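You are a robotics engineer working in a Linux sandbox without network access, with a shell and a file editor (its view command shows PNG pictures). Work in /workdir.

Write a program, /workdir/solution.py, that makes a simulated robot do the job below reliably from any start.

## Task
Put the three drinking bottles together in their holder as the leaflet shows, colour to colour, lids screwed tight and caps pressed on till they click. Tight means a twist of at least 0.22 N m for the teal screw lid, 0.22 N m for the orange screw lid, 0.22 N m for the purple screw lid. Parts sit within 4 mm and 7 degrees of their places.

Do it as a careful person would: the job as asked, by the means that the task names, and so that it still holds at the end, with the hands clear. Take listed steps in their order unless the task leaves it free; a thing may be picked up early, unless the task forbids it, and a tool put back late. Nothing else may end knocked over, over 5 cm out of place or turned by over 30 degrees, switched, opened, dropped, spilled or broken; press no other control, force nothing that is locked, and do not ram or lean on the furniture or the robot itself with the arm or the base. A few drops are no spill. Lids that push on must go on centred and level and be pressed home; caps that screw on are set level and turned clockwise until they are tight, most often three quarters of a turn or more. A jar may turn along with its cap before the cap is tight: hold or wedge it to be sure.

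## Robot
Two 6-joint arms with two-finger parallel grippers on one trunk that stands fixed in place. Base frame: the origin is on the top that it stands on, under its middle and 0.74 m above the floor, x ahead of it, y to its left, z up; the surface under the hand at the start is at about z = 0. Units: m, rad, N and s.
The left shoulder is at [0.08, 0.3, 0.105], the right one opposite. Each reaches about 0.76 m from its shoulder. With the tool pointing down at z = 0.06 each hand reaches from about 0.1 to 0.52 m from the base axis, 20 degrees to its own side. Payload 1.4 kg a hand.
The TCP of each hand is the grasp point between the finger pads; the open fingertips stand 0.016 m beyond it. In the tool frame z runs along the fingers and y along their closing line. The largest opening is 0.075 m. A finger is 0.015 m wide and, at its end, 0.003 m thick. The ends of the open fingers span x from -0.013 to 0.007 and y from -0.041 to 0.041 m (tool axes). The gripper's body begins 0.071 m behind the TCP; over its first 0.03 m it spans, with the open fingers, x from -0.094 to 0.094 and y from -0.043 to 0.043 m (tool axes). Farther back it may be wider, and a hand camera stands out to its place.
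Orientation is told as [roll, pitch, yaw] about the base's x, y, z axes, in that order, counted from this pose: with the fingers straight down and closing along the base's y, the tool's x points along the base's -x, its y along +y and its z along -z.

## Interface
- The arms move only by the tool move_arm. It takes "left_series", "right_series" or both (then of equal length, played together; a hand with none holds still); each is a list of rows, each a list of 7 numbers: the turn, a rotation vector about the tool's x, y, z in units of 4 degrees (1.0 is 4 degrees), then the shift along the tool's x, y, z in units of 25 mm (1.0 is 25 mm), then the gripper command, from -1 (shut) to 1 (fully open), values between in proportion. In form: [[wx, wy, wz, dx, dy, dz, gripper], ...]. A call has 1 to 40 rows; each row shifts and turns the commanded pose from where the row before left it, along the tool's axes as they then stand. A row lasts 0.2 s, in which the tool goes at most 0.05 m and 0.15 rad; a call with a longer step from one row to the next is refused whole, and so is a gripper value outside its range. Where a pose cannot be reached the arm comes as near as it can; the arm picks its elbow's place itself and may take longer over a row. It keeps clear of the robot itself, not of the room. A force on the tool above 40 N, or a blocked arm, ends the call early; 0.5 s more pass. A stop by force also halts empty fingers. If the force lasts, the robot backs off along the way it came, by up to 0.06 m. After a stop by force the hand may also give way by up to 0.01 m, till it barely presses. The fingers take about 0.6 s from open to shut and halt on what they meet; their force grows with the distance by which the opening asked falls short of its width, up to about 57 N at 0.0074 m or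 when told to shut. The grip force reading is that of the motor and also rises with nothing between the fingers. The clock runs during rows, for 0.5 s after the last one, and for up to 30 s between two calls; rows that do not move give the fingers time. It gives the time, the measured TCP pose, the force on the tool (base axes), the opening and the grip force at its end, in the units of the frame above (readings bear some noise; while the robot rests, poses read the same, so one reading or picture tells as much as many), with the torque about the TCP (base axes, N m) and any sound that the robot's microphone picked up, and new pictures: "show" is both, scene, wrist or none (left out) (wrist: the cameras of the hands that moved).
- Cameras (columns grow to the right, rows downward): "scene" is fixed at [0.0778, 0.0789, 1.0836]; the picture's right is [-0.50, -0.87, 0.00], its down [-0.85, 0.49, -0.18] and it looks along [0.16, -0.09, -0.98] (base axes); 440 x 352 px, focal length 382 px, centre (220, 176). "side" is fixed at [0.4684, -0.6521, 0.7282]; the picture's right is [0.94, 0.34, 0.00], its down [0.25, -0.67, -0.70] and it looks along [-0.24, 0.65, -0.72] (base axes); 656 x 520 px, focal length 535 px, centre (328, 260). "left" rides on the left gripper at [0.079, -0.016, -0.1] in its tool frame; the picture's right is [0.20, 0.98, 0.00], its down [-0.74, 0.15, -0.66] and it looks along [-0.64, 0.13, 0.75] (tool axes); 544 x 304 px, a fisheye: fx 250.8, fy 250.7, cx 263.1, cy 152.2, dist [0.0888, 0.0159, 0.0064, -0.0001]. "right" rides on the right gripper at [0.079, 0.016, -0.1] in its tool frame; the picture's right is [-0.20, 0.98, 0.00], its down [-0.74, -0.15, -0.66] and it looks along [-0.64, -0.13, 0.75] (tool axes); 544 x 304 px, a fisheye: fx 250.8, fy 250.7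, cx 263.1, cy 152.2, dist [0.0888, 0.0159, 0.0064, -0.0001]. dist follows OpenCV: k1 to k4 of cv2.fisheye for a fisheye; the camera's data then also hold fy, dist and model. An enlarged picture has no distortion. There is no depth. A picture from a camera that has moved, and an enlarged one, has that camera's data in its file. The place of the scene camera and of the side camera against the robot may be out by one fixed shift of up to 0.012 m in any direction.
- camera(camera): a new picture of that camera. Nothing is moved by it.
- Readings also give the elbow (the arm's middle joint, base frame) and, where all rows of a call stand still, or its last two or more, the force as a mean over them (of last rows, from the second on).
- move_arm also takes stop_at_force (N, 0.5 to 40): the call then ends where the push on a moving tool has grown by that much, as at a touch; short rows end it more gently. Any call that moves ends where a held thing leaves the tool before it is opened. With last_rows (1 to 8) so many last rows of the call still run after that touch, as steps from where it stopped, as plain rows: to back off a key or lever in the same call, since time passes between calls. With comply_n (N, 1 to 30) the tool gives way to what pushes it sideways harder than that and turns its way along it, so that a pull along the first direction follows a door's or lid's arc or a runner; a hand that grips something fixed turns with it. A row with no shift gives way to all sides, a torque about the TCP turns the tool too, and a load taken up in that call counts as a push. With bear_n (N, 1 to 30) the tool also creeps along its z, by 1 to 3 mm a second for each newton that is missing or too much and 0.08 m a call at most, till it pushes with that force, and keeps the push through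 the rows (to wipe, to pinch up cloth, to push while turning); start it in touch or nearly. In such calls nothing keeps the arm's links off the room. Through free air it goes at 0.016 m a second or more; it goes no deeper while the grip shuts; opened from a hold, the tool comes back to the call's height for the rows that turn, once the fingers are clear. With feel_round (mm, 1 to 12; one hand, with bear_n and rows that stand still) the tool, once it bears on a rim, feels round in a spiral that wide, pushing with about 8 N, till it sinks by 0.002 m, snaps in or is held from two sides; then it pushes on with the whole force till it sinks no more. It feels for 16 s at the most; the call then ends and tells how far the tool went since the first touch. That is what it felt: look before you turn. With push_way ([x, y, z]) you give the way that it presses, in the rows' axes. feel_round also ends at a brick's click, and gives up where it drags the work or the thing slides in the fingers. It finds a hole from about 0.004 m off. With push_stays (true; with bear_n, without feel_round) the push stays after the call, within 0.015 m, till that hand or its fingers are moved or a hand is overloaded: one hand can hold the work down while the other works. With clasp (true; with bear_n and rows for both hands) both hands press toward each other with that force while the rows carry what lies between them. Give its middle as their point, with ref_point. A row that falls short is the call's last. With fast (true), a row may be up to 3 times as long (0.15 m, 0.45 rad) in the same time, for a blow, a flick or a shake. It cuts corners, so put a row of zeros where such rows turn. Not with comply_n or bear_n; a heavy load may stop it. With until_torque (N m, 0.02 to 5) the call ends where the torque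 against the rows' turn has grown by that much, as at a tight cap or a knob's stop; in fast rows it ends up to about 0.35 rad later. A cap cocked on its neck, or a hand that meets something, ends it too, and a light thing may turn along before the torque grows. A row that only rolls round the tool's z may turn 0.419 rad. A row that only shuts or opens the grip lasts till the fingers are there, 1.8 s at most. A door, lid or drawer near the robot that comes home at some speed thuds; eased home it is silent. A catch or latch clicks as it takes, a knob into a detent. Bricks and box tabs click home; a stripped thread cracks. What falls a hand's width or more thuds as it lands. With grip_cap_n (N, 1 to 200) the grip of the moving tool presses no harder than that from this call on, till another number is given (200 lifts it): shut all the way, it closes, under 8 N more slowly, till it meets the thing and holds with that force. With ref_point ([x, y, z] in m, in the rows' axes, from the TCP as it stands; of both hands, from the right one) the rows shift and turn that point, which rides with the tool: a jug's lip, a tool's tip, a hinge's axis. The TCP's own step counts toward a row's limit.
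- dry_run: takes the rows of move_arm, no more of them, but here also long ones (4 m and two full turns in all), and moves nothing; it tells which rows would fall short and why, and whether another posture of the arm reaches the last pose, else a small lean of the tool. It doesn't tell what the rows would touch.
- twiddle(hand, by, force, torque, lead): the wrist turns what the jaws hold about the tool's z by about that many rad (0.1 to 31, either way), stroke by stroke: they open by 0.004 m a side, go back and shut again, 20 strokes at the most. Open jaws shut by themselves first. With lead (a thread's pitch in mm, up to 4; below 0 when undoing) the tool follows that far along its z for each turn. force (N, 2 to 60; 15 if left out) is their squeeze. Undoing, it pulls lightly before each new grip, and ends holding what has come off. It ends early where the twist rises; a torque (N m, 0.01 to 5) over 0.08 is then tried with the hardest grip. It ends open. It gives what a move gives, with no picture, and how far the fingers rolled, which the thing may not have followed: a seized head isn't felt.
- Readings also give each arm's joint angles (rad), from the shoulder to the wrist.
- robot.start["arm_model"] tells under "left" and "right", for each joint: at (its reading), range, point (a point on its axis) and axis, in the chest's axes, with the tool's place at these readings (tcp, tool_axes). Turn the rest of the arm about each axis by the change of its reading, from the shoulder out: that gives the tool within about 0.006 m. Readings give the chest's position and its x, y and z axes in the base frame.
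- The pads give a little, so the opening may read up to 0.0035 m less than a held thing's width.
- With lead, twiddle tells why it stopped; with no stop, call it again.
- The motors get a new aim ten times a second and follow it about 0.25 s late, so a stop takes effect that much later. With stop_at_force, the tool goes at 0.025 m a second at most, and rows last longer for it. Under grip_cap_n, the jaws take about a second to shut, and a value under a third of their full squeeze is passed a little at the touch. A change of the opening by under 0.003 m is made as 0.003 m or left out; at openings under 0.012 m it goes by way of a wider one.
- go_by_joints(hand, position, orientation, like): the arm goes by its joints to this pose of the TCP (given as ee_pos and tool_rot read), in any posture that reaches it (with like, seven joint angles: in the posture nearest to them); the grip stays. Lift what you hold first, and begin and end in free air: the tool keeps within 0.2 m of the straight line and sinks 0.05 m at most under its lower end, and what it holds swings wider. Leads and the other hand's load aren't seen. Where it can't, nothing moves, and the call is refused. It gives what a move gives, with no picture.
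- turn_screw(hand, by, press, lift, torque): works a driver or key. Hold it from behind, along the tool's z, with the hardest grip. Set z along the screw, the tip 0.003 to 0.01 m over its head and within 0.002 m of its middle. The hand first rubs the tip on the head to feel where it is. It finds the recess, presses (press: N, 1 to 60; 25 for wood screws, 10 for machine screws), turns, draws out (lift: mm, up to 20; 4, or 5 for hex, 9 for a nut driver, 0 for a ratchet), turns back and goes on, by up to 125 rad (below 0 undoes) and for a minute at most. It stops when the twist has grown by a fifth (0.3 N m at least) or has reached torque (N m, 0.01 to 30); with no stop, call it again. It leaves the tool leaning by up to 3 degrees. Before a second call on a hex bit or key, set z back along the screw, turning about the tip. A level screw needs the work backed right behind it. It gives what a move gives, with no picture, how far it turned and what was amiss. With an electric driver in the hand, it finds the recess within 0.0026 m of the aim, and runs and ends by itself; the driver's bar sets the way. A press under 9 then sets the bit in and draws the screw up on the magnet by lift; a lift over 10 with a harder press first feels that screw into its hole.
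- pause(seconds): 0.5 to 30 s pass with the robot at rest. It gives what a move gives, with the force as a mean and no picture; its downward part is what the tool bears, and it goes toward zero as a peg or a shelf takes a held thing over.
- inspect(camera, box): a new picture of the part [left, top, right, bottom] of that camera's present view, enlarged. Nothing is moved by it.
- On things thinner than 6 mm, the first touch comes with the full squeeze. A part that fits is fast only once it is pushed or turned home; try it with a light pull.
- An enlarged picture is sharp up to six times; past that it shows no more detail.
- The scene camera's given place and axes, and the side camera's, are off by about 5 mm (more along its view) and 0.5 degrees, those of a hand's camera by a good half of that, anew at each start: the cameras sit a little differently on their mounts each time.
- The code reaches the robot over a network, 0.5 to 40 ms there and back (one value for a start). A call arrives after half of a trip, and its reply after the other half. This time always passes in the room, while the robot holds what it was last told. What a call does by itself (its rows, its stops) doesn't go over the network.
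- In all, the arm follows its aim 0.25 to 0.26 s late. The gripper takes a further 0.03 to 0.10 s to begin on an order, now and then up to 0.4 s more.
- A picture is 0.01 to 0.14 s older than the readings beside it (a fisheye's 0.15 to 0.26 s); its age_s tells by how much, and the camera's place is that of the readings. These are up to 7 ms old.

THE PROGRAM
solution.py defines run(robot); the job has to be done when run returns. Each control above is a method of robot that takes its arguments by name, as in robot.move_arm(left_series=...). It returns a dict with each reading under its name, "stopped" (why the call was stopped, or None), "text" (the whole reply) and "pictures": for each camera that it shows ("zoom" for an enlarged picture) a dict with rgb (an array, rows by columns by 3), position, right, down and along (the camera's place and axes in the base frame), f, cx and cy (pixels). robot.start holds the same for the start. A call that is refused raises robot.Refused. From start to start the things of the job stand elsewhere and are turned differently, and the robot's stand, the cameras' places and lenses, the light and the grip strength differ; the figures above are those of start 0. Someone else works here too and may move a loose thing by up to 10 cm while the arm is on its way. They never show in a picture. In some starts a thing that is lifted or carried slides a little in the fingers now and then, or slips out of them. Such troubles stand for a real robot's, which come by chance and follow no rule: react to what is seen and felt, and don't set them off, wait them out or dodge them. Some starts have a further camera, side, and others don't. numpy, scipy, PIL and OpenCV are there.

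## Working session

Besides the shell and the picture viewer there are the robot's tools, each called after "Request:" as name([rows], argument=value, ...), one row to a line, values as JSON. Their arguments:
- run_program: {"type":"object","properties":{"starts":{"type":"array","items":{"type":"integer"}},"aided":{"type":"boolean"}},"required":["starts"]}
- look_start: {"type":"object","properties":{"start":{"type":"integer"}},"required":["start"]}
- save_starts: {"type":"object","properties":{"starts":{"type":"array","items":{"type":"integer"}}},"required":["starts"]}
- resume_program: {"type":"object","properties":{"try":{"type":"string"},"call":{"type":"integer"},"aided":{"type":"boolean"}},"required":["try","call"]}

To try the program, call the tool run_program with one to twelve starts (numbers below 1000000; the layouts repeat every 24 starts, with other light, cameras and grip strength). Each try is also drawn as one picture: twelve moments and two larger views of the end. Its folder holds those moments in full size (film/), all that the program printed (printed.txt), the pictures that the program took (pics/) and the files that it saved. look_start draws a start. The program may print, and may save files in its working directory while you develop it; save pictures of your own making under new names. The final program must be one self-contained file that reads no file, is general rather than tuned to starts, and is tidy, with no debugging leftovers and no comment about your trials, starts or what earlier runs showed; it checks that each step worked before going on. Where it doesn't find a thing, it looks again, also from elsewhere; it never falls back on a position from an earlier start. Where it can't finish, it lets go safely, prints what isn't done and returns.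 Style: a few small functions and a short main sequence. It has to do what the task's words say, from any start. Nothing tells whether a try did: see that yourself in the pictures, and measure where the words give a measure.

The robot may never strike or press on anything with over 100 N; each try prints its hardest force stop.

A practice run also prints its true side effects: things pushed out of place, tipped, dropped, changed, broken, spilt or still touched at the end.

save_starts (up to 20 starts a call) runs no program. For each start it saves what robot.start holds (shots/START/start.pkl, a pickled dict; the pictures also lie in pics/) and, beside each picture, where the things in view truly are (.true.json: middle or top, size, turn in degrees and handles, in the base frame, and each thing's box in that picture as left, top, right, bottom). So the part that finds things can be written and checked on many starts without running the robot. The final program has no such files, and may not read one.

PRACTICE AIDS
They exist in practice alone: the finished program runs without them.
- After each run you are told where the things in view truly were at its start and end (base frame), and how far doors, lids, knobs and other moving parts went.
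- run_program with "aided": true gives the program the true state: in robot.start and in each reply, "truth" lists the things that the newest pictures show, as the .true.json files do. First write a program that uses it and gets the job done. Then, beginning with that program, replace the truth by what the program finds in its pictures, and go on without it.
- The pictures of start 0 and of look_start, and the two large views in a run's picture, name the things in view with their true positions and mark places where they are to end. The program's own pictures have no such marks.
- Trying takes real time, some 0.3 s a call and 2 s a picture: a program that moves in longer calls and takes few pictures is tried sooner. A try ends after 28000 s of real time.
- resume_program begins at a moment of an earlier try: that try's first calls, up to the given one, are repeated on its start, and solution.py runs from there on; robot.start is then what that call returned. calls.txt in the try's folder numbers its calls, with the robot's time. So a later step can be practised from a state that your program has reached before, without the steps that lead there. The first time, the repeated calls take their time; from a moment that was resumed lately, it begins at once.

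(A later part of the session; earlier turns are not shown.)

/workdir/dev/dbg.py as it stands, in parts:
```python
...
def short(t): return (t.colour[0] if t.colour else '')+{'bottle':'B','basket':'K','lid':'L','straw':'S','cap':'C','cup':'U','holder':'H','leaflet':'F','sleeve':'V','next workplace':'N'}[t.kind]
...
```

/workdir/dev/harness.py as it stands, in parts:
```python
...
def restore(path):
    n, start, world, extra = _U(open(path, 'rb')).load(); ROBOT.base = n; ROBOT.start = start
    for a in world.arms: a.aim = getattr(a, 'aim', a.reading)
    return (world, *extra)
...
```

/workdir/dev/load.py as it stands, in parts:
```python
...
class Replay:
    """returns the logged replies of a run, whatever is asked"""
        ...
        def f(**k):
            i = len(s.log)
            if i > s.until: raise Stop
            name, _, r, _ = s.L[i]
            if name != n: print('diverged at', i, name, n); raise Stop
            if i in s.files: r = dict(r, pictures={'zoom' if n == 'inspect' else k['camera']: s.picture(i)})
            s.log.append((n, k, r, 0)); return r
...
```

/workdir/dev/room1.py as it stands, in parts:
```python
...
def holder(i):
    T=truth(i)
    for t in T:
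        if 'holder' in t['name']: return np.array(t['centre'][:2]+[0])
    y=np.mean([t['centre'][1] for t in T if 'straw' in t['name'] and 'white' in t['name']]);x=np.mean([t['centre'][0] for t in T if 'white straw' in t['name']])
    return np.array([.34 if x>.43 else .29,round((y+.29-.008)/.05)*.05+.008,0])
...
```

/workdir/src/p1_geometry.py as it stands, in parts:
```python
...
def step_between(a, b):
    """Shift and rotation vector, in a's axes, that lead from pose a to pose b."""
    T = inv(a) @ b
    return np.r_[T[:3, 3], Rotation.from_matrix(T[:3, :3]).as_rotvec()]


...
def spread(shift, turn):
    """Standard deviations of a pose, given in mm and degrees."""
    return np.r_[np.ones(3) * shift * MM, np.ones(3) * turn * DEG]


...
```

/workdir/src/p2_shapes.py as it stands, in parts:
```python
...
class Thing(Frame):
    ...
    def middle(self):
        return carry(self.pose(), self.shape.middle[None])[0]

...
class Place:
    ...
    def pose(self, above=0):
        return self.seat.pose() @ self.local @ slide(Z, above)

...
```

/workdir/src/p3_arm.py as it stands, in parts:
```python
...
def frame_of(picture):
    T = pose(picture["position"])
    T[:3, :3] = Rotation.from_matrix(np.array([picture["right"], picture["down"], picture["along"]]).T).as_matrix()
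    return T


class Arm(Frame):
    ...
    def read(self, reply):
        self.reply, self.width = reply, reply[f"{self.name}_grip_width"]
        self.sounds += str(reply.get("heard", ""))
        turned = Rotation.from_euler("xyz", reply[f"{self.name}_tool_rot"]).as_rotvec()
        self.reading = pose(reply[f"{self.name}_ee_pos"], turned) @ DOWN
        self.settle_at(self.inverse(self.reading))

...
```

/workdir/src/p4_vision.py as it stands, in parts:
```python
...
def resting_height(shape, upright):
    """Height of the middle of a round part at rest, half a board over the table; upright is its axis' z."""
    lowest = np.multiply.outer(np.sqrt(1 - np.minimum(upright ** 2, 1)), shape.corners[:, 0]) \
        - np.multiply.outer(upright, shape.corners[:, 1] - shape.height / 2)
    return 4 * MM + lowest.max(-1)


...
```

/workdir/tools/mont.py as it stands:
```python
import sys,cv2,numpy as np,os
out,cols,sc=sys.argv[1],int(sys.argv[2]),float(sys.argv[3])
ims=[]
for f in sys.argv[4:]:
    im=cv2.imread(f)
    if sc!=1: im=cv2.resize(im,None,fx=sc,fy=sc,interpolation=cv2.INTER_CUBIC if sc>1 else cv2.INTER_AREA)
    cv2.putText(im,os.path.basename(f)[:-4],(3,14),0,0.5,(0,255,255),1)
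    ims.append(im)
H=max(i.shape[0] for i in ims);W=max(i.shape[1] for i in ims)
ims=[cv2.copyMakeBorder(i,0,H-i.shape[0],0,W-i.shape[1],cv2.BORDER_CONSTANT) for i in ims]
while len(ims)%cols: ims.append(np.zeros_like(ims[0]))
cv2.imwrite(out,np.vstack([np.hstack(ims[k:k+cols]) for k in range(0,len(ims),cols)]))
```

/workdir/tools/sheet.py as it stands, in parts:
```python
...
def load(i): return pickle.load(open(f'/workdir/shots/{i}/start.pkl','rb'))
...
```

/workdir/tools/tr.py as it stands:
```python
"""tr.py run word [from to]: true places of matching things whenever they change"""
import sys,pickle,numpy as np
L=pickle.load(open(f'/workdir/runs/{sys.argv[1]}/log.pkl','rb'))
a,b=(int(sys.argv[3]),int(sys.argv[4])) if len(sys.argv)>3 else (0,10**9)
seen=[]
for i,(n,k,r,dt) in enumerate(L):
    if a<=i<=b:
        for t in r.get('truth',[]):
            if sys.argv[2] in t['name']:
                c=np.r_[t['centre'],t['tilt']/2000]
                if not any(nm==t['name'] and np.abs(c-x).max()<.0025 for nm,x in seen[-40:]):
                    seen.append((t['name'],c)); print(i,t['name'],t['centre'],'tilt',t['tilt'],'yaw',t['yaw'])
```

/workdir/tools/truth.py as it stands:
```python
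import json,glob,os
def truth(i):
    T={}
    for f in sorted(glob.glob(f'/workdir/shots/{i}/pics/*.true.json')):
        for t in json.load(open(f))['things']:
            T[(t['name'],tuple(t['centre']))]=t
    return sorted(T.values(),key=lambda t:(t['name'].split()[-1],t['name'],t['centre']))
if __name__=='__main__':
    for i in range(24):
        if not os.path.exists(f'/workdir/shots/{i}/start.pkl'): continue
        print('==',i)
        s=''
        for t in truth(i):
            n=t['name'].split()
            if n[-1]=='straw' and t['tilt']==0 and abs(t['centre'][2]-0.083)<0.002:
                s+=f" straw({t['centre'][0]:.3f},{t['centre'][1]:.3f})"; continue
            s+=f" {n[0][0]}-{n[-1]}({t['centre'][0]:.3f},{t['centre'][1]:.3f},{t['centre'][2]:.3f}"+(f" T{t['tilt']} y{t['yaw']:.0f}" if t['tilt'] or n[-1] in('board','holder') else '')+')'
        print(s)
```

```bash
cd /workdir; awk -F'[][]' '$2>=700 && $2<=900' runs/025_start13/notes.txt | cut -c1-230 | grep -v "checkpoint" | head -90; python tools/tr.py 025_start13 "orange screw" 600 1552 | head -30;  python tools/tr.py 025_start13 "purple dust" 0 1552 | head
```

```text
[700]   see scene oL:none pL:77 S:63
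[701]   move right 2 err [-1.  -1.6 -0.9] [-0.1 -0.1 -0.2] F [-0.8, 0.6, 1.0] T [-0.07, 0.03, -0.01] w 0.0707  
[702]   move right 1 err [ 0.8 -0.1  0.6] [-0.  -0.2 -0.2] F [-2.1, -0.4, 0.1] T [0.01, -0.04, -0.02] w 0.0707  
[703] width 0.0553 54.8
[704]   move right 4 err [-1.1  0.3 -5.4] [-0.2  1.   0. ] F [0.0, 0.6, -1.8] T [0.02, -0.02, -0.01] w 0.0553  
[705]   move right 10 err [-0.3 -4.   5.8] [ 0.1 -0.4 -0.2] F [-2.6, -3.0, -2.4] T [0.0, -0.02, -0.02] w 0.0553  
[706]   see hand tB:70 oB:none K!:27 K:52 oL:82 U:60 U:71 U:63
[707]   see scene H:60 tB:83 oB:none K:58 oL:none
[708]   move right 2 err [ 1.5  2.5 -2.7] [-0.1 -0.2  0.1] F [2.1, 1.9, 1.1] T [-0.02, 0.0, -0.01] w 0.0553  
[709]   move right 1 err [-0.2 -0.3 -1.6] [-0.3 -0.  -0. ] F [3.2, 2.7, 1.8] T [-0.04, -0.01, -0.03] w 0.0553  
[710]   see hand tB:74 oB!:22 K!:18 K:46 oL:80 U:67 U:75 U:62
[711]   see scene H:63 tB:86 oB:none K:60 oL:none
[711] line up [ 1.4511 29.5144  0.3721]
[712]   move right 1 err [0.8 2.4 4. ] [ 0.5 -0.2  0.2] F [2.6, 2.3, 1.3] T [-0.02, -0.02, -0.02] w 0.0553  
[713]   move right 1 err [0.7 2.  4.5] [ 0.9 -0.4  0. ] F [-0.6, -0.8, -0.3] T [0.02, -0.03, -0.03] w 0.0553  
[714]   move right 1 err [0.3 1.5 5. ] [ 1.  -0.5 -0.1] F [-5.8, -6.2, -1.4] T [0.01, -0.11, -0.02] w 0.0553  
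[715]   move right 1 err [0.3 1.7 5.7] [ 0.9 -0.6  0.1] F [-1.3, -0.6, 1.8] T [-0.05, 0.05, 0.01] w 0.0553  
[716]   move right 1 err [0.7 1.6 6.2] [ 0.9 -0.6 -0.1] F [1.9, 1.7, 5.7] T [-0.09, 0.12, -0.02] w 0.0553  
[717]   see hand H:52 tB:61 oB!:22 K!:18 K:48 oL:78 U:68 U:76 U:63
[718]   see scene H:64 tB:86 oB:none K:60 oL:none
[718] line up [ 1.5133 24.5745  1.1673]
[719]   move right 1 err [0.4 1.4 3.6] [ 0.6 -0.   0.2] F [-1.2, -2.0, 4.0] T [-0.02, 0.08, -0.04] w 0.0553  
[720]   move right 1 err [0.7 1.4 3.9] [ 0.6 -0.2 -0.1] F [1.0, 1.4, 7.1] T [-0.06, 0.09, -0.06] w 0.0553  
[721]   move right 1 err [-0.   1.7  4.5] [ 0.9 -0.5  0.2] F [2.3, 1.5, 7.4] T [-0.08, 0.19, 0.0] w 0.0553  
[722]   move right 1 err [1.3 1.5 4.9] [ 0.7 -0.4 -0.1] F [0.9, 0.5, 7.4] T [-0.03, 0.11, -0.02] w 0.0553  
[723]   move right 1 err [1.1 2.2 4.6] [ 1.1 -0.6  0. ] F [0.3, 1.0, 7.9] T [-0.05, 0.13, -0.03] w 0.0551  
[724]   see hand tB:66 oB!:21 K!:16 K:44 oL:61 U:69 U:78 U:64
[725]   see scene H:66 tB:84 oB:none K:60 oL:none
[725] line up [ 1.9808 23.9545  1.3962]
[726]   move right 1 err [0.6 2.4 3.2] [ 0.4 -0.4  0. ] F [1.2, 0.9, 8.1] T [0.01, 0.18, 0.0] w 0.0551  
[727]   move right 1 err [1.  2.4 3.4] [ 0.7 -0.4  0.3] F [-0.1, -0.5, 8.4] T [-0.05, 0.16, -0.04] w 0.0551  
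[728]   move right 1 err [1.1 2.5 3.7] [ 1.1 -0.7 -0.2] F [-0.2, 1.3, 9.9] T [-0.06, 0.17, -0.04] w 0.0549  
[729]   move right 1 err [1.2 2.5 4.3] [ 0.9 -0.5  0.1] F [2.6, 1.8, 11.7] T [-0.07, 0.2, -0.01] w 0.0549  
[730]   move right 1 err [0.7 2.7 4. ] [ 1.  -0.4  0.1] F [-2.1, -3.0, 7.9] T [0.04, 0.16, 0.0] w 0.0549  
[731]   see hand tB:65 oB!:21 K!:18 K:50 oL:71 U:68 U:77 U:65
[732]   see scene H:65 tB:83 oB:none K:59 oL:none
[732] line up [ 2.7062 23.3751  2.4157]
[733]   move right 1 err [1.2 2.  4. ] [ 0.6 -0.4  0.3] F [2.9, 6.2, 11.8] T [-0.01, 0.21, -0.14] w 0.0549  
[734]   move right 1 err [1.2 1.9 3.2] [ 0.7 -0.7 -0.2] F [1.2, 2.3, 11.3] T [-0.06, 0.22, -0.01] w 0.0547  
[735]   move right 1 err [1.1 1.5 3.2] [ 0.7 -0.3  0.1] F [-1.5, 1.3, 9.8] T [0.01, 0.17, -0.06] w 0.0547  
[736]   move right 1 err [0.8 1.6 3.4] [ 0.6 -0.4  0.1] F [1.4, 2.4, 10.3] T [0.01, 0.2, 0.04] w 0.0547  
[737]   move right 1 err [1.  1.4 3.3] [ 0.7 -0.4 -0.1] F [-0.6, 0.7, 12.6] T [0.02, 0.16, 0.0] w 0.0547  
[738]   see hand tB:70 oB!:21 K!:15 K:54 oL:80 U:69 U:79 U:64
[739]   see scene H:64 tB:78 oB:none K:60 oL:none
[739] line up [ 1.2595 23.6416  3.7427]
[740]   move right 2 err [-0.2  1.   4.2] [ 0.  -0.5  0.6] F [-0.5, 3.7, 12.0] T [-0.01, 0.17, -0.07] w 0.0547  
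[741]   move right 1 err [ 1.3  6.2 10.8] [ 2.8 -0.7  0.1] F [-0.3, -0.7, -0.5] T [0.13, -0.01, 0.01] w 0.0547  ['stopped in row 2 (right hand): the arm was blocked; the commanded pose is now the measured one']
[741] TROUBLE the orange lid met something: stopped in row 2 (right hand): the arm was blocked; the commanded pose is now the measured one
[743]   move right 2 err [-3.4 -6.6 -8.7] [-2.3  1.  -0.3] F [-0.9, -1.0, -1.3] T [0.01, 0.04, -0.03] w 0.0547  
[744]   move right 27 err [ 0.8  1.1 -4.2] [ 0.3 -0.2 -0.4] F [2.0, 0.3, 0.2] T [-0.02, 0.04, -0.06] w 0.0547  
[753]   see scene H:77 tB:77 oB!:19 pB:67 K!:29 K:58 tL:74 pL:72 S:70 S:70 S:68 tC:84 oC:73 pC:85 U:71 U:70 U:69
[754]   move right 28 err [-5.6  0.1 -1.2] [-0.8  0.1  0.6] F [-0.7, -1.5, -1.3] T [0.0, 0.03, 0.0] w 0.0547  
[755]   see hand tB:69 oB:none K!:31 K:56 oL:80 U:53
[756]   see scene H:64 tB:83 oB:none K:58 oL:none
[757]   move right 2 err [1.5 0.6 0.9] [ 0.2 -0.2 -0.2] F [0.4, 1.0, 0.7] T [0.0, 0.03, -0.02] w 0.0547  
[758]   see hand tB:60 oB!:27 K!:31 K:54 oL:80 U:51
[759]   see scene H:65 tB:81 oB:none K:60 oL:none
[759] line up [ 1.5912 33.4673  0.2448]
[760]   move right 1 err [0.8 1.5 4.5] [ 0.4 -0.2  0. ] F [0.2, 1.0, 0.5] T [-0.01, -0.01, -0.04] w 0.0547  
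[761]   move right 1 err [1.3 2.3 5. ] [ 1.2 -0.8  0.1] F [2.0, 3.5, 3.2] T [-0.04, 0.07, -0.02] w 0.0547  
[762]   move right 1 err [1.6 2.1 5.3] [ 0.9 -0.7  0. ] F [-0.9, -0.2, 1.9] T [-0.01, 0.06, -0.05] w 0.0547  
[763]   move right 1 err [1.9 2.2 6.1] [ 0.8 -0.6  0. ] F [-0.2, -0.3, 3.4] T [-0.04, 0.06, -0.01] w 0.0547  
[764]   move right 1 err [1.6 2.  6.6] [ 1.1 -0.6  0.1] F [0.0, 0.4, 3.6] T [-0.04, 0.08, -0.02] w 0.0547  
[765]   see hand tB:62 oB!:34 K!:21 K:54 oL:75 U:56
[766]   see scene H:66 tB:77 oB:none K:59 oL:none
[766] line up [ 2.5208 25.1786  0.8769]
[767]   move right 1 err [-0.1  3.1  4.2] [ 0.8 -0.4  0.1] F [-3.6, -5.3, 2.9] T [0.06, 0.02, 0.11] w 0.0547  
[768]   move right 1 err [1.8 1.8 5.1] [ 0.7 -0.4 -0.3] F [-0.1, 0.3, 6.0] T [-0.03, 0.12, -0.03] w 0.0547  
[769]   move right 1 err [1.3 1.9 5.6] [ 0.9 -0.6  0.1] F [0.8, 1.2, 6.3] T [-0.07, 0.18, 0.02] w 0.0547  
[770]   move right 1 err [1.7 2.1 6.2] [ 1.1 -0.7  0.1] F [0.2, 0.8, 7.9] T [-0.04, 0.13, -0.04] w 0.0547  
[771]   move right 1 err [1.9 1.2 6.6] [ 1.1 -0.9 -0.1] F [1.9, 3.6, 9.2] T [-0.09, 0.22, -0.03] w 0.0547  
[772]   see hand tB:55 oB:39 K!:20 K:48 oL:76
[773]   see scene H:66 tB:79 oB:none K:58 oL:none
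[773] line up [ 2.5496 25.0547  1.0265]
[774]   move right 1 err [0.7 2.5 4. ] [ 0.8 -0.6  0.1] F [-0.5, -1.0, 6.9] T [-0.01, 0.13, -0.02] w 0.0547  
[775]   move right 1 err [1.6 2.  4.5] [ 0.9 -0.8  0. ] F [0.5, 1.0, 8.5] T [-0.06, 0.16, 0.02] w 0.0547  
[776]   move right 1 err [1.7 1.8 4.8] [ 0.8 -0.6 -0.1] F [-1.8, -1.5, 8.5] T [0.02, 0.05, -0.04] w 0.0547  
[777]   move right 1 err [1.5 2.1 5.4] [ 0.9 -0.8  0.1] F [0.3, 0.5, 12.0] T [-0.07, 0.12, -0.03] w 0.0546  
[778]   move right 1 err [ 2.5  5.2 10.6] [ 2.3 -1.  -0. ] F [-1.0, -0.7, -1.4] T [0.07, 0.02, -0.04] w 0.0546  ['stopped in row 2 (right hand): the arm was blocked; the commanded pose is now the measured one']
[778] TROUBLE the orange lid met something: stopped in row 2 (right hand): the arm was blocked; the commanded pose is now the measured one
[780]   move right 2 err [-2.7 -4.9 -9. ] [-1.8  1.1 -0. ] F [-1.0, -0.7, -1.3] T [0.05, 0.01, 0.02] w 0.0546  
[781]   move right 28 err [ 1.2  0.3 -2.9] [ 0.4 -0.6 -0.5] F [0.8, -0.1, -0.4] T [0.02, 0.03, -0.1] w 0.0546  
[790]   see scene H:77 tB:78 oB!:19 pB:68 K!:33 K:58 tL:74 pL:72 S:70 S:69 S:68 tC:84 oC:73 pC:85 U:71 U:70 U:69
[790] set aside [[-0.8996  0.4368  0.    ]
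[791]   move right 35 err [-3.6  2.8  0.2] [ 0.4 -0.   0.3] F [0.2, -1.0, 0.2] T [0.0, 0.0, 0.03] w 0.0546  
[792]   see hand oL:80 tC!:32 oC:82 pC:47
[793]   see scene oL:54 tC:76
[794]   move right 3 err [ 0.4 -0.6  1.7] [-0.5 -0.4  0.3] F [-0.5, 0.9, 1.8] T [0.04, 0.09, -0.02] w 0.0546  
[795]   move right 2 err [ 4.  -0.6 13.3] [-1.3 -2.5  0.9] F [-3.4, 0.7, 7.8] T [-0.08, 0.02, -0.05] w 0.0546 push 
[796]   move right 1 err [ 1.3 -0.4  1.5] [-0.4 -0.3  0.4] F [-0.9, 1.2, 0.4] T [-0.05, -0.05, 0.04] w 0.0546 push 
600 orange screw lid [0.397, -0.107, 0.026] tilt 0 yaw 26.0
704 orange screw lid [0.396, -0.106, 0.08] tilt 1 yaw 27.0
705 orange screw lid [0.355, 0.113, 0.187] tilt 1 yaw 94.0
708 orange screw lid [0.357, 0.119, 0.157] tilt 0 yaw 94.0
712 orange screw lid [0.357, 0.121, 0.153] tilt 1 yaw 95.0
741 orange screw lid [0.358, 0.124, 0.155] tilt 2 yaw 100.0
743 orange screw lid [0.356, 0.118, 0.176] tilt 1 yaw 99.0
744 orange screw lid [0.085, -0.471, 0.265] tilt 10 yaw -46.0
754 orange screw lid [0.349, 0.119, 0.179] tilt 1 yaw 84.0
757 orange screw lid [0.357, 0.119, 0.161] tilt 1 yaw 84.0
791 orange screw lid [0.215, -0.135, 0.084] tilt 91 yaw -114.0
794 orange screw lid [0.219, -0.135, 0.036] tilt 91 yaw -113.0
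795 orange screw lid [0.224, -0.136, 0.035] tilt 94 yaw -107.0
797 orange screw lid [0.197, -0.124, 0.018] tilt 180 yaw -54.0
0 purple dust cap [0.156, -0.107, 0.018] tilt 0 yaw 174.0
797 purple dust cap [0.145, -0.103, 0.018] tilt 0 yaw 174.0
```

```bash
cd /workdir; awk -F'[][]' '$2>=1020 && $2<=1255' runs/025_start32/notes.txt | cut -c1-210 | grep -v "checkpoint" | grep -v "see scene H" | head -100; python tools/tr.py 025_start32 "dust" 900 1552 | head -30
```

```text
[1020]   move right 2 err [-1.   1.  -0.8] [ 0.1 -0.  -0.1] F [4.6, 4.5, 2.6] T [-0.1, 0.04, -0.02] w 0.0368  
[1021]   move right 1 err [-0.4 -0.1 -0.9] [ 0.   0.1 -0. ] F [-0.7, 0.4, -1.4] T [-0.03, 0.01, -0.02] w 0.0368  
[1022]   see hand H:62 tB:74 tL:74 oL:72 S:68 oC:83
[1023] line up [ 0.8247 12.257   0.2995]
[1024]   move right 1 err [1.4 0.1 2.1] [ 0.1  0.2 -0.1] F [1.5, 1.2, 1.2] T [-0.03, 0.0, 0.0] w 0.0368  
[1025]   move right 1 err [ 0.5 -0.7 -1.6] [-0.3  0.1 -0. ] F [0.7, 1.9, 0.4] T [-0.02, 0.04, -0.01] w 0.0368  
[1026]   move right 1 err [ 0.4 -0.2  2.7] [ 0.  -0.1  0.1] F [1.2, 0.8, 0.9] T [0.0, -0.04, 0.04] w 0.0368  
[1027]   move right 1 err [0.2 0.1 2.4] [ 0.3 -0.4  0.1] F [1.1, 0.4, 2.5] T [-0.01, 0.0, -0.01] w 0.0368  
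[1028]   move right 1 err [-1.3  0.1 -1.7] [0.3 0.1 0. ] F [0.1, 0.8, 0.9] T [-0.09, 0.03, 0.02] w 0.0368  
[1029]   see hand H:57 tB:77 oB:83 tL:75 oL:78 S:73 oC:83
[1030] trial [0.6933 1.4642 0.2252] [('teal dust cap', [0.177, -0.314, 0.018], -161.0, 0), ('orange dust cap', [0.351, 0.007, 0.159], 14.0, 0), ('purple dust cap', [0.161, -0.231, 0.018], -125.0, 0)]
[1031]   move right 1 err [0.8 0.3 6.4] [ 0.4 -0.3 -0.1] F [0.7, -0.3, 3.1] T [-0.06, 0.06, -0.02] w 0.0368 push 
[1032]   move right 1 err [-0.8 -0.6  0.4] [-0.1  0.1 -0. ] F [0.3, -0.4, 0.5] T [-0.03, 0.05, -0.01] w 0.0368 push 
[1033]   move right 4 err [17.7 18.7 62.4] [ 10.7 -10.6   0.1] F [1.4, 2.0, 15.1] T [-0.26, 0.12, 0.06] w 0.0368 push ['heard: snap']
[1034]   move right 1 err [ 0.1 -0.1 -1.5] [-0.5  0.5 -0.1] F [-1.3, -0.8, -2.0] T [0.0, -0.04, -0.02] w 0.0368 push 
[1036]   move right 4 err [ 2.2  0.9 -2.6] [-0.3  0.2  0.1] F [0.0, -0.6, -1.1] T [-0.01, 0.01, 0.01] w 0.0527  
[1037]   see hand tL:76 oL:75 oC:75
[1038] confirm orange cap True [0.4498 0.3006 0.183 ] [('teal dust cap', [0.177, -0.314, 0.018], -161.0, 0), ('orange dust cap', [0.351, 0.008, 0.158], 13.0, 0), ('purple dust cap', [0.161, -0.231, 0.018], -125
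[1039]   move right 21 err [-1.2 -2.3  3.7] [-0.2  0.1 -0. ] F [1.5, -0.4, 0.5] T [-0.02, -0.02, -0.01] w 0.0527  
[1049]   move right 1 err [-0.1  0.9 -1.5] [0.4 0.1 0.3] F [-0.7, -0.6, 1.7] T [0.02, -0.04, 0.06] w 0.0527  
[1049] plan purple cap 1.7901701242178192 left [-0.2462  0.7254 -0.6428  0.0017 -0.0051  0.0275] [-0.1646  0.182   0.9694  0.1679 -0.2365  0.0019]
[1052]   move left 41 err [ 1.5 -3.   7.2] [-0.5 -0.2  0.3] F [0.9, -1.2, 0.2] T [0.0, 0.04, 0.0] w 0.0527  
[1053]   see hand pC:88
[1054]   see scene tC:64 pC:69
[1054] TROUBLE the left arm cannot follow a straight line
[1058]   move left 43 err [1.8 2.7 1.5] [ 0.2 -0.2 -0.3] F [2.4, -0.4, 0.6] T [-0.04, 0.01, 0.04] w 0.0527  
[1067] plan purple cap 2.508836604044371 left [-0.5051  0.5759 -0.6428  0.0035 -0.004   0.0335] [ 0.0096  0.0018  1.      0.1616 -0.2299  0.0031]
[1069]   move left 32 err [ 2.3 -3.4  0.4] [ 0.2 -0.1  0.6] F [0.5, -1.8, 0.9] T [0.06, -0.01, 0.0] w 0.0527  
[1070]   see hand pC:89
[1071]   see scene tC:68 pC:69
[1072]   move left 2 err [-1.6  0.7  1.3] [-0.6  0.3 -0.4] F [0.1, -0.9, 0.0] T [0.02, -0.01, 0.01] w 0.0527  
[1073]   see hand pC:91
[1074]   see scene tC:71 pC:71
[1075]   move left 2 err [ 0.1  2.1 -1.8] [ 0.3  0.3 -0.1] F [1.7, -0.6, 0.8] T [0.04, 0.04, 0.0] w 0.0527  
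[1076]   move left 1 err [ 0.3  0.  -1. ] [ 0.1 -0.1  0. ] F [0.2, 2.8, -0.1] T [-0.01, 0.02, 0.0] w 0.0527  
[1077] width 0.0377 60.1
[1078]   move left 4 err [ 0.2  0.8 -6.1] [ 0.6  0.3 -0. ] F [-0.4, 0.4, -1.5] T [-0.03, 0.0, -0.03] w 0.0377  
[1079]   move left 22 err [-2.7  0.7  6.4] [-0.8 -0.2 -0.3] F [-0.2, 1.1, 0.0] T [0.02, 0.02, -0.03] w 0.0377  
[1080]   see hand pL:none S:68 oC:81 pC:57
[1081]   see scene pL:none pC:none
[1082]   move left 2 err [ 0.8 -1.  -4.4] [ 0.5 -0.   0.1] F [-0.5, -0.9, 0.9] T [0.0, 0.03, 0.0] w 0.0377  
[1083]   see hand oL:73 pL:72 S:70 oC:85 pC:57
[1084]   see scene pL:none oC!:24 pC:none
[1084] line up [ 1.4216 33.8265  0.3374]
[1085]   move left 1 err [ 0.1  0.9 -0.5] [ 0.2 -0.   0.3] F [1.2, -7.3, 2.5] T [0.09, 0.11, -0.1] w 0.0377  
[1086]   move left 1 err [0.2 0.5 0.9] [-0.1  0.   0. ] F [-2.3, 6.2, -3.7] T [-0.05, -0.1, 0.06] w 0.0377  
[1087]   see hand oL:77 pL:64 oC:87 pC:55
[1088]   see scene pL:none oC:37 pC:none
[1088] line up [ 0.4341 14.4319  0.214 ]
[1089]   move left 1 err [-0.9  0.1  0.9] [-0.1 -0.1 -0.1] F [-1.7, 5.8, -3.9] T [-0.1, -0.05, 0.0] w 0.0377  
[1090]   move left 1 err [1.1 0.  2.2] [-0.4 -0.2 -0. ] F [0.2, -1.8, 0.5] T [0.0, -0.01, 0.02] w 0.0377  
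[1091]   move left 1 err [0.3 0.1 0.4] [-0.1 -0.1 -0.1] F [-1.4, 0.8, 0.0] T [-0.04, 0.03, -0.02] w 0.0377  
[1092]   move left 1 err [-0.5  0.1  0.3] [ 0.1 -0.1 -0. ] F [0.7, -0.4, 0.1] T [0.01, 0.02, 0.02] w 0.0377  
[1093]   move left 1 err [-0.9 -0.1  1.4] [-0.1  0.2  0.2] F [-0.3, -0.1, 0.0] T [0.04, 0.05, -0.02] w 0.0377  
[1094]   move left 1 err [-0.5 -0.6  0.1] [-0.1  0.2  0.1] F [-0.9, 0.6, 0.2] T [0.01, 0.02, 0.02] w 0.0377  
[1095]   see hand oL:80 pL:77 oC:78 pC:54 V:53
[1096]   see scene pL:none oC!:34 pC:none
[1096] trial [0.1763 1.5946 0.3858] [('teal dust cap', [0.177, -0.314, 0.018], -161.0, 0), ('orange dust cap', [0.351, 0.008, 0.158], 13.0, 0), ('purple dust cap', [0.351, -0.077, 0.159], 11.0, 0)]
[1097]   move left 1 err [1.9 0.3 6.2] [-0.5 -0.9  0.1] F [-1.0, -1.8, 3.5] T [0.05, 0.07, 0.01] w 0.0377 push 
[1098]   move left 1 err [0.8 0.5 0.9] [-0.2 -0.2 -0. ] F [-1.2, -0.4, -1.3] T [-0.04, -0.05, 0.09] w 0.0377 push 
[1099]   move left 4 err [11.9 -6.3 76.6] [-11.2 -11.4   2. ] F [-0.7, -1.0, 15.0] T [0.03, 0.13, 0.0] w 0.0377 push ['heard: snap']
[1100]   move left 1 err [-1.3  0.8 -2.2] [ 0.5  0.4 -0.6] F [-0.2, 3.0, -2.7] T [-0.03, 0.0, 0.0] w 0.0377 push 
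[1102]   move left 3 err [ 1.1  0.9 -4.5] [0.7 0.3 0. ] F [0.6, -0.8, -0.2] T [0.02, 0.04, 0.0] w 0.0527  
[1103]   see hand pL:73 pC:86
[1104]   see scene oL:49 pL:none oC:68 pC:none
[1104] confirm purple cap True [0.1369 0.0575 0.1682] [('teal dust cap', [0.177, -0.314, 0.018], -161.0, 0), ('orange dust cap', [0.351, 0.008, 0.158], 13.0, 0), ('purple dust cap', [0.351, -0.078, 0.158], 11.0
[1105]   move left 26 err [ 0.2  1.6 -0.8] [-0.2 -0.4 -0.2] F [0.7, 0.1, 0.2] T [0.0, 0.04, 0.03] w 0.0527  
[1114] plan teal cap 2.0846735901221822 left [ 0.2066  0.6087 -0.766   0.      0.      0.029 ] [-0.1598  0.2456  0.9561  0.1805 -0.3174  0.0229]
[1117]   move left 39 err [ 1. -2.  5.] [-0.6 -0.3 -0. ] F [-1.7, 2.3, 0.5] T [-0.05, 0.01, -0.03] w 0.0527  
[1118]   see hand tC!:23
[1119]   see scene tC:55
[1120]   move left 2 err [ 0.1  2.1 -3.2] [ 0.6  0.4 -0. ] F [-1.0, 3.8, -0.4] T [-0.01, 0.04, -0.05] w 0.0527  
[1121]   see hand tC:none
[1122]   see scene tC:62
[1123]   move left 2 err [ 1.9 -0.   1.7] [-0.3 -0.1  0. ] F [-0.6, 2.4, -0.1] T [0.02, -0.02, -0.01] w 0.0527  
[1124]   move left 1 err [ 0.5 -0.8  1.2] [-0.3 -0.1  0. ] F [0.2, -0.7, 0.4] T [0.0, -0.01, -0.02] w 0.0527  
[1125] width 0.0 46.0
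[1125] TROUBLE the fingers closed to 0 mm on the teal cap
[1127]   move left 2 err [-0.7 -1.5 -8. ] [ 0.5 -0.   0.3] F [1.4, -3.1, 0.4] T [0.0, 0.01, 0.01] w 0.0529  
[1128]   move left 2 err [-1.1 -0.3  0.2] [-0.2  0.   0.1] F [1.2, -2.3, -0.1] T [-0.01, 0.01, 0.04] w 0.0529  
[1131]   move left 39 err [4.5 2.3 5.1] [ 0.2 -0.5 -0.6] F [1.7, -0.2, 0.7] T [-0.01, -0.02, -0.01] w 0.0529  
[1141]   move left 1 err [-0.8 -0.2 -1. ] [-0.3  0.5  0.2] F [-1.0, -1.5, -2.4] T [0.06, -0.01, -0.05] w 0.0529  
[1141] plan teal cap 2.9577861751752725 right [ 0.2843 -0.5765 -0.766   0.      0.      0.023 ] [-0.1692  0.2596  0.9508  0.1956 -0.3351  0.025 ]
[1143]   move right 11 err [1.2 1.7 0.1] [-0.   0.   0.1] F [0.0, -0.9, 0.3] T [0.01, 0.02, 0.03] w 0.0527  
[1144]   see hand tC!:33
[1145]   see scene tC:58
[1146]   move right 2 err [ 1.2 -0.9 -1.5] [-0.3 -0.  -0.3] F [0.0, -0.7, 0.7] T [0.01, 0.03, -0.03] w 0.0527  
[1147]   see hand tC:37
[1148]   see scene tC:63
[1149]   move right 2 err [-0.2 -1.3  0.4] [-0.2 -0.2 -0.2] F [-0.6, -1.2, -0.1] T [-0.01, 0.09, 0.09] w 0.0527  
[1150] width 0.0 46.2
[1150] TROUBLE the fingers closed to 0 mm on the teal cap
[1153]   move right 2 err [ 0.1  0.1 -0.7] [ 0.4 -0.2  0.2] F [0.8, 1.8, -0.8] T [-0.01, -0.01, -0.05] w 0.0529  
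[1154]   move right 2 err [-0.2  1.4  0.8] [ 0.  -0.1 -0. ] F [0.7, -0.1, -0.2] T [0.02, 0.0, -0.05] w 0.0529  
[1155]   move right 11 err [ 1.  -0.6  1.3] [ 0.1  0.5 -0.1] F [1.6, -0.4, -1.4] T [-0.03, -0.01, -0.03] w 0.0529  
[1165]   move right 1 err [ 0.  -0.3  0.7] [-0.2 -0.1  0.1] F [1.4, 0.4, 1.0] T [0.01, -0.01, -0.02] w 0.0529  
[1165] plan teal cap 3.0272048081761223 left [ 0.0501  0.7644 -0.6428 -0.0004 -0.0054  0.0275] [-0.1856  0.2644  0.9464  0.2086 -0.339   0.0272]
[1167]   move left 34 err [ 3.4  1.6 -1.7] [ 0.3 -0.   0.3] F [0.6, 0.6, 0.3] T [0.07, 0.01, 0.05] w 0.0529  
[1168]   see hand tC:none
[1169]   see scene tC:62
900 teal dust cap [0.177, -0.314, 0.018] tilt 0 yaw -161.0
900 orange dust cap [0.259, -0.318, 0.026] tilt 0 yaw -64.0
900 purple dust cap [0.161, -0.231, 0.018] tilt 0 yaw -125.0
1013 orange dust cap [0.258, -0.318, 0.083] tilt 0 yaw -64.0
1014 orange dust cap [0.35, 0.006, 0.221] tilt 1 yaw 13.0
1017 orange dust cap [0.352, 0.008, 0.192] tilt 1 yaw 14.0
1020 orange dust cap [0.35, 0.009, 0.17] tilt 0 yaw 14.0
1024 orange dust cap [0.353, 0.008, 0.169] tilt 0 yaw 14.0
1025 orange dust cap [0.352, 0.007, 0.164] tilt 0 yaw 13.0
1028 orange dust cap [0.351, 0.007, 0.159] tilt 0 yaw 14.0
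1078 purple dust cap [0.16, -0.229, 0.072] tilt 1 yaw -125.0
1079 purple dust cap [0.347, -0.077, 0.224] tilt 1 yaw 11.0
1082 purple dust cap [0.35, -0.079, 0.191] tilt 0 yaw 11.0
1085 purple dust cap [0.35, -0.077, 0.171] tilt 0 yaw 11.0
1091 purple dust cap [0.351, -0.077, 0.167] tilt 0 yaw 11.0
1092 purple dust cap [0.351, -0.077, 0.164] tilt 0 yaw 11.0
1094 purple dust cap [0.351, -0.077, 0.159] tilt 0 yaw 11.0
1125 teal dust cap [0.189, -0.33, 0.018] tilt 0 yaw -163.0
1126 teal dust cap [0.192, -0.332, 0.018] tilt 0 yaw -163.0
1150 teal dust cap [0.195, -0.337, 0.018] tilt 0 yaw -164.0
1152 teal dust cap [0.183, -0.331, 0.026] tilt 32 yaw -159.0
1153 teal dust cap [0.205, -0.337, 0.018] tilt 0 yaw -149.0
1214 teal dust cap [0.205, -0.337, 0.081] tilt 0 yaw -149.0
1215 teal dust cap [0.197, -0.343, 0.185] tilt 12 yaw -154.0
1218 teal dust cap [0.146, 0.465, 0.242] tilt 12 yaw 7.0
1219 teal dust cap [0.119, 0.451, 0.231] tilt 14 yaw 15.0
1230 teal dust cap [0.116, 0.449, 0.236] tilt 14 yaw 15.0
1231 teal dust cap [0.353, 0.098, 0.215] tilt 2 yaw -149.0
1234 teal dust cap [0.352, 0.092, 0.193] tilt 1 yaw -149.0
1237 teal dust cap [0.351, 0.093, 0.172] tilt 0 yaw -150.0
```

```bash
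cd /workdir; export OMP_NUM_THREADS=1 OPENBLAS_NUM_THREADS=1; cat > dev/t_drift.py <<'EOF'
exec(open('/workdir/dev/load.py').read())
for run in sys.argv[1:]:
    ROBOT = Replay(run); ROBOT.log=[0]
    cks = sorted(glob.glob(ROBOT.dir + '/ck_*_*.pkl'), key=lambda f:int(f.split('_')[-1][:-4]))
    print(run)
    for ck in cks[1::3]:
        w, = restore(ck); out=[]
        for t in w.parts['cap']+w.parts['lid']+w.parts['straw']:
            if t.found and not t.parent:
                T=t.pose(); low=t.middle()[2]-resting_height(t.shape,T[2,2])+0.004
                out.append(f'{short(t)} {low*1000:3.0f}mm {np.degrees(np.arccos(min(1,T[2,2]))):2.0f}°')
        print(f'  {os.path.basename(ck)[3:-4]:12s}',' | '.join(out),'H',(w.holder.pose()[2,3]*1000).round(), 'scene',(step_between(frame_of(ROBOT.start['pictures']['scene']),w.scene.local)/spread(1,1)).round(1))
EOF
QUIET=1 python dev/t_drift.py 025_start32 025_start35 025_start38 025_start26
```

```text
025_start32
  bottle_67    tC   3mm 18° | oC   6mm  0° | pC   1mm 14° | tL   5mm  0° | oL   7mm  0° | pL   6mm  0° | S   6mm  1° | S   4mm  2° | S   7mm  1° H -0.0 scene [ 2.1  2.1  0.1  0.3 -0.1  0.1]
  basket_266   tC   5mm 17° | oC   6mm  0° | pC  -1mm 14° | tL   7mm  0° | oL   7mm  1° | pL   8mm  0° | S   8mm  1° | S   4mm  2° | S   8mm  1° H -0.0 scene [3.6 1.9 0.1 0.2 0.  0. ]
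  lid_408      tC   8mm 17° | oC   7mm  1° | pC  -1mm 14° | tL   7mm  0° | oL   8mm  0° | pL   8mm  0° | S   8mm  1° | S   6mm  1° | S   9mm  1° H -0.0 scene [-0.3  1.   0.1  0.1  0.2 -0.1]
  lid_606      tC  10mm 17° | oC   9mm  1° | pC  -2mm 14° | tL   7mm  0° | S   8mm  1° | S   6mm  2° | S   8mm  1° H -0.0 scene [-0.9  0.7 -0.2  0.1  0.2  0. ]
  straw_812    tC  12mm 17° | oC   9mm  1° | pC  -2mm 14° | S   8mm  1° | S   6mm  2° | S   8mm  1° H -0.0 scene [-2.2  0.6 -0.9  0.   0.3  0.2]
  cap_994      tC  14mm 17° | oC   9mm  1° | pC  -3mm 14° H -0.0 scene [-2.5  0.1 -1.  -0.   0.3  0.2]
  cap_1104     tC  17mm 17° H -0.0 scene [-2.4 -0.1 -1.1 -0.   0.3  0.2]
  cap_1175     tC  20mm 19° H -0.0 scene [-2.5 -0.1 -1.2 -0.   0.3  0.2]
025_start35
  bottle_82    tC   2mm  0° | oC  -3mm 11° | pC  -2mm  7° | tL   8mm  0° | oL   9mm  0° | pL   8mm  1° | S   9mm  1° | S   9mm  1° | S   4mm  1° H -0.0 scene [-1.6 -1.2  7.9 -0.1 -0.5 -0.1]
  bottle_216   tC   2mm  0° | oC  -3mm 12° | pC   1mm  2° | tL   8mm  1° | oL   7mm  1° | pL   7mm  1° | S   7mm  1° | S   8mm  1° | S   8mm  1° H -0.0 scene [-1.4 -2.9  8.9 -0.1 -0.6  0.2]
  basket_361   tC   2mm  0° | oC  -2mm 12° | pC   2mm  1° | tL   8mm  1° | oL   8mm  1° | pL   8mm  1° | S   7mm  1° | S   8mm  1° | S   8mm  1° H -0.0 scene [ 0.4 -2.8 10.  -0.  -0.8  0.2]
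  lid_523      tC   1mm  1° | oC  -3mm 12° | pC   2mm  1° | tL   7mm  1° | oL   7mm  1° | pL   7mm  1° | S   8mm  1° | S   7mm  1° | S   7mm  1° H -0.0 scene [ 2.4  0.4 10.7  0.1 -0.9  0.3]
  lid_693      tC   1mm  1° | oC  -3mm 12° | pC   2mm  1° | tL   9mm  1° | pL   7mm  1° | S   8mm  1° | S   7mm  1° | S   7mm  1° H -0.0 scene [ 1.7 -0.2 11.   0.1 -0.9  0.3]
  lid_939      tC   2mm  1° | oC  -3mm 12° | pC   2mm  1° | S   8mm  1° | S   8mm  1° | S   7mm  1° H 0.0 scene [ 1.7  0.4 11.   0.1 -0.9  0.3]
  straw_1129   tC   2mm  1° | oC  -3mm 12° | pC   2mm  1° | S   8mm  1° H -0.0 scene [ 2.4  0.  11.   0.1 -1.   0.3]
  cap_1284     oC  -1mm 12° H -0.0 scene [ 3.2  0.1 10.9  0.1 -1.   0.3]
025_start38
  bottle_96    tC   4mm  0° | oC   4mm 12° | pC   6mm  0° | tL   3mm 14° | oL   6mm  1° | pL   7mm  1° | S   8mm  1° | S   8mm  2° | S   8mm  1° H -0.0 scene [ 0.4 -7.  -2.8 -0.2  0.2 -0.1]
  bottle_200   tC   4mm  0° | oC   3mm 12° | pC   8mm  0° | tL   3mm 14° | oL   8mm  1° | pL   9mm  0° | S   8mm  1° | S   8mm  2° | S   8mm  1° H -0.0 scene [-2.2 -6.2 -2.7 -0.1  0.3 -0.1]
  basket_347   tC   3mm  1° | oC   2mm 12° | pC   8mm  1° | tL   2mm 14° | oL   9mm  1° | pL   9mm  0° | S   8mm  1° | S   9mm  2° | S   8mm  1° H -0.0 scene [-4.6 -6.  -2.3 -0.2  0.4 -0.1]
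  lid_531      tC   2mm  1° | oC   1mm 12° | pC  11mm  1° | tL   1mm 14° | oL   8mm  1° | S   8mm  1° | S   9mm  2° | S   8mm  1° H -0.0 scene [-4.5 -6.6 -2.  -0.2  0.4 -0.1]
  lid_694      tC   2mm  1° | oC   1mm 12° | pC  10mm  1° | S   7mm  1° | S   8mm  1° | S   8mm  1° H -0.0 scene [-3.8 -7.1 -1.8 -0.3  0.3  0. ]
  straw_895    tC   1mm  1° | oC   0mm 12° | pC  11mm  1° | S   8mm  1° H -0.0 scene [-3.9 -8.4 -1.7 -0.3  0.4  0. ]
  cap_1047     tC   5mm  1° H -0.0 scene [ -3.7 -10.2  -1.6  -0.5   0.4   0. ]
025_start26
  bottle_67    tC   3mm 14° | oC   8mm  1° | pC   9mm  0° | tL   8mm  1° | oL  -1mm 13° | pL   8mm  1° | S   8mm  1° | S   7mm  1° | S   8mm  1° H -0.0 scene [-8.9  8.  -7.6  0.4  0.1 -0.2]
  basket_244   tC   0mm 14° | oC   9mm  1° | pC   9mm  1° | tL   9mm  1° | oL  -1mm 13° | pL   8mm  1° | S   8mm  1° | S   7mm  1° | S   8mm  1° H -0.0 scene [-11.1   9.6  -6.5   0.5   0.2  -0.1]
  lid_384      tC  -1mm 14° | oC   9mm  1° | pC  10mm  1° | tL   9mm  1° | oL  -1mm 13° | S   8mm  1° | S   7mm  1° | S   8mm  1° H -0.0 scene [-13.4   9.3  -6.4   0.5   0.4  -0.1]
  lid_591      tC  -2mm 14° | oC  10mm  1° | pC  10mm  1° | oL  -1mm 13° | S   8mm  1° | S   7mm  2° | S   8mm  1° H -0.0 scene [-14.9   9.3  -6.6   0.4   0.4  -0. ]
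  straw_834    tC  -3mm 14° | oC   9mm  1° | pC  10mm  1° | S   8mm  1° | S   8mm  2° | S   8mm  1° H -0.0 scene [-15.8   7.7  -6.8   0.3   0.5  -0.1]
  cap_1032     tC  -3mm 14° | oC   9mm  1° | pC  11mm  1° H -0.0 scene [-17.1   7.6  -7.2   0.3   0.5  -0.1]
  cap_1151     tC   4mm  0° H -0.0 scene [-17.6   7.6  -7.4   0.3   0.6  -0.1]
```

```bash
cd /workdir; awk -F'[][]' '$2>=845 && $2<=940' runs/025_start4/notes.txt | cut -c1-230 | grep -v "checkpoint" | grep -v " move "| head -50; python tools/tr.py 025_start4 "straw" 840 1000 | head -12; python tools/mont.py view/m.png 3 1 runs/025_start4/ov/0928.jpg $(ls runs/025_start4/ov/08[5-6]*.jpg | head -2)
```

```text
[851]   see scene H:79 tB!:34 oB:67 pB!:27 tL:62 oL:38 pL:70 S:73 S:71 S:65 tC:71 oC:74 pC:78 U:68 U:64 U:67 V:54
[851] plan straw 1.3188788122669175 right [ 0.9827  0.0644 -0.1736  0.      0.      0.145 ] [ 0.0428 -0.0111  0.999   0.4571 -0.2606  0.006 ]
[854]   see hand S:73
[855]   see scene S:68 S:71
[857]   see hand S:70
[858]   see scene S:67 S:71
[860] width 0.0125 50.1
[861] TROUBLE the straw slipped out of the fingers
[873]   see scene H:79 tB:36 oB:67 pB!:28 tL:62 oL:37 pL:70 S:47 S:65 tC:68 oC:74 pC:75 U:68 U:64 U:67 V!:34 V:39
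[873]   found S[ 0.478 -0.185  0.018]z-0.34 lost missing
[874] plan straw 1.3227762727199117 right [ 0.9325  0.3166 -0.1736  0.      0.      0.145 ] [ 0.022  -0.0161  0.9996  0.4529 -0.1816  0.0069]
[877]   see hand S:80
[878]   see scene S:68 S:72 V!:32 V!:33
[880]   see hand S:76
[881]   see scene S:68 S:73 V:36 V!:27
[883] width 0.0125 50.0
[886]   see hand oL:none S:74
[887]   see scene H:74 oB:81 tL:82 oL:67 pL:77 S:86 S:76
[891]   see hand oL:none S:77
[892]   see scene H:75 oB:81 tL:82 oL:69 pL:77 S:75 S:76
[892] line up [  0.3908 134.573    0.0346]
[899]   see hand oL:none S:75
[900]   see scene H:76 oB:80 tL:81 oL:70 pL:77 S:39 S:75
[900] trial [  0.456  117.1433   0.1056] [('white straw', [0.35, 0.022, 0.093], -63.0, 0), ('white straw', [0.35, 0.106, 0.211], -62.0, 0), ('white straw', [0.478, -0.174, 0.014], -175.0, 89)]
[917]   see hand oL:93 S:none
[918]   see scene H:76 oB:84 tL:81 oL:49 pL:80 S:74 S:75
[918] confirm straw True [ 0.7534 -0.229   0.1333] [('white straw', [0.35, 0.022, 0.093], -63.0, 0), ('white straw', [0.351, 0.107, 0.093], -62.0, 0), ('white straw', [0.478, -0.174, 0.014], -175.0, 89)]
[928]   see scene H:79 tB!:30 oB:73 pB!:27 tL:62 oL:39 pL:69 S:69 S:76 S:62 tC:69 oC:74 pC:77 U:68 U:65 U:67 V:37 V:39 V:56
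[928] TROUBLE no straw is to be seen and reached
[939]   see scene H:79 tB!:35 oB:70 pB!:29 tL:62 oL:39 pL:70 S:69 S:76 S:62 tC:69 oC:75 pC:78 U:68 U:64 U:67 V:37 V:41 V:56
[939] TROUBLE no straw is to be seen and reached
840 white straw [0.35, 0.022, 0.093] tilt 0 yaw -63.0
840 white straw [0.457, -0.183, 0.083] tilt 0 yaw -89.0
840 white straw [0.46, -0.259, 0.083] tilt 2 yaw -92.0
853 grey straw board [0.365, -0.184, 0.027] tilt 0 yaw -89.0
861 white straw [0.454, -0.192, 0.083] tilt 0 yaw -88.0
861 white straw [0.484, -0.225, 0.112] tilt 38 yaw -92.0
861 grey straw board [0.362, -0.19, 0.027] tilt 0 yaw -91.0
862 white straw [0.478, -0.174, 0.014] tilt 89 yaw -175.0
884 white straw [0.452, -0.193, 0.143] tilt 1 yaw -88.0
885 white straw [0.349, 0.106, 0.255] tilt 0 yaw -62.0
888 white straw [0.351, 0.107, 0.225] tilt 1 yaw -62.0
890 white straw [0.35, 0.106, 0.228] tilt 0 yaw -62.0
```

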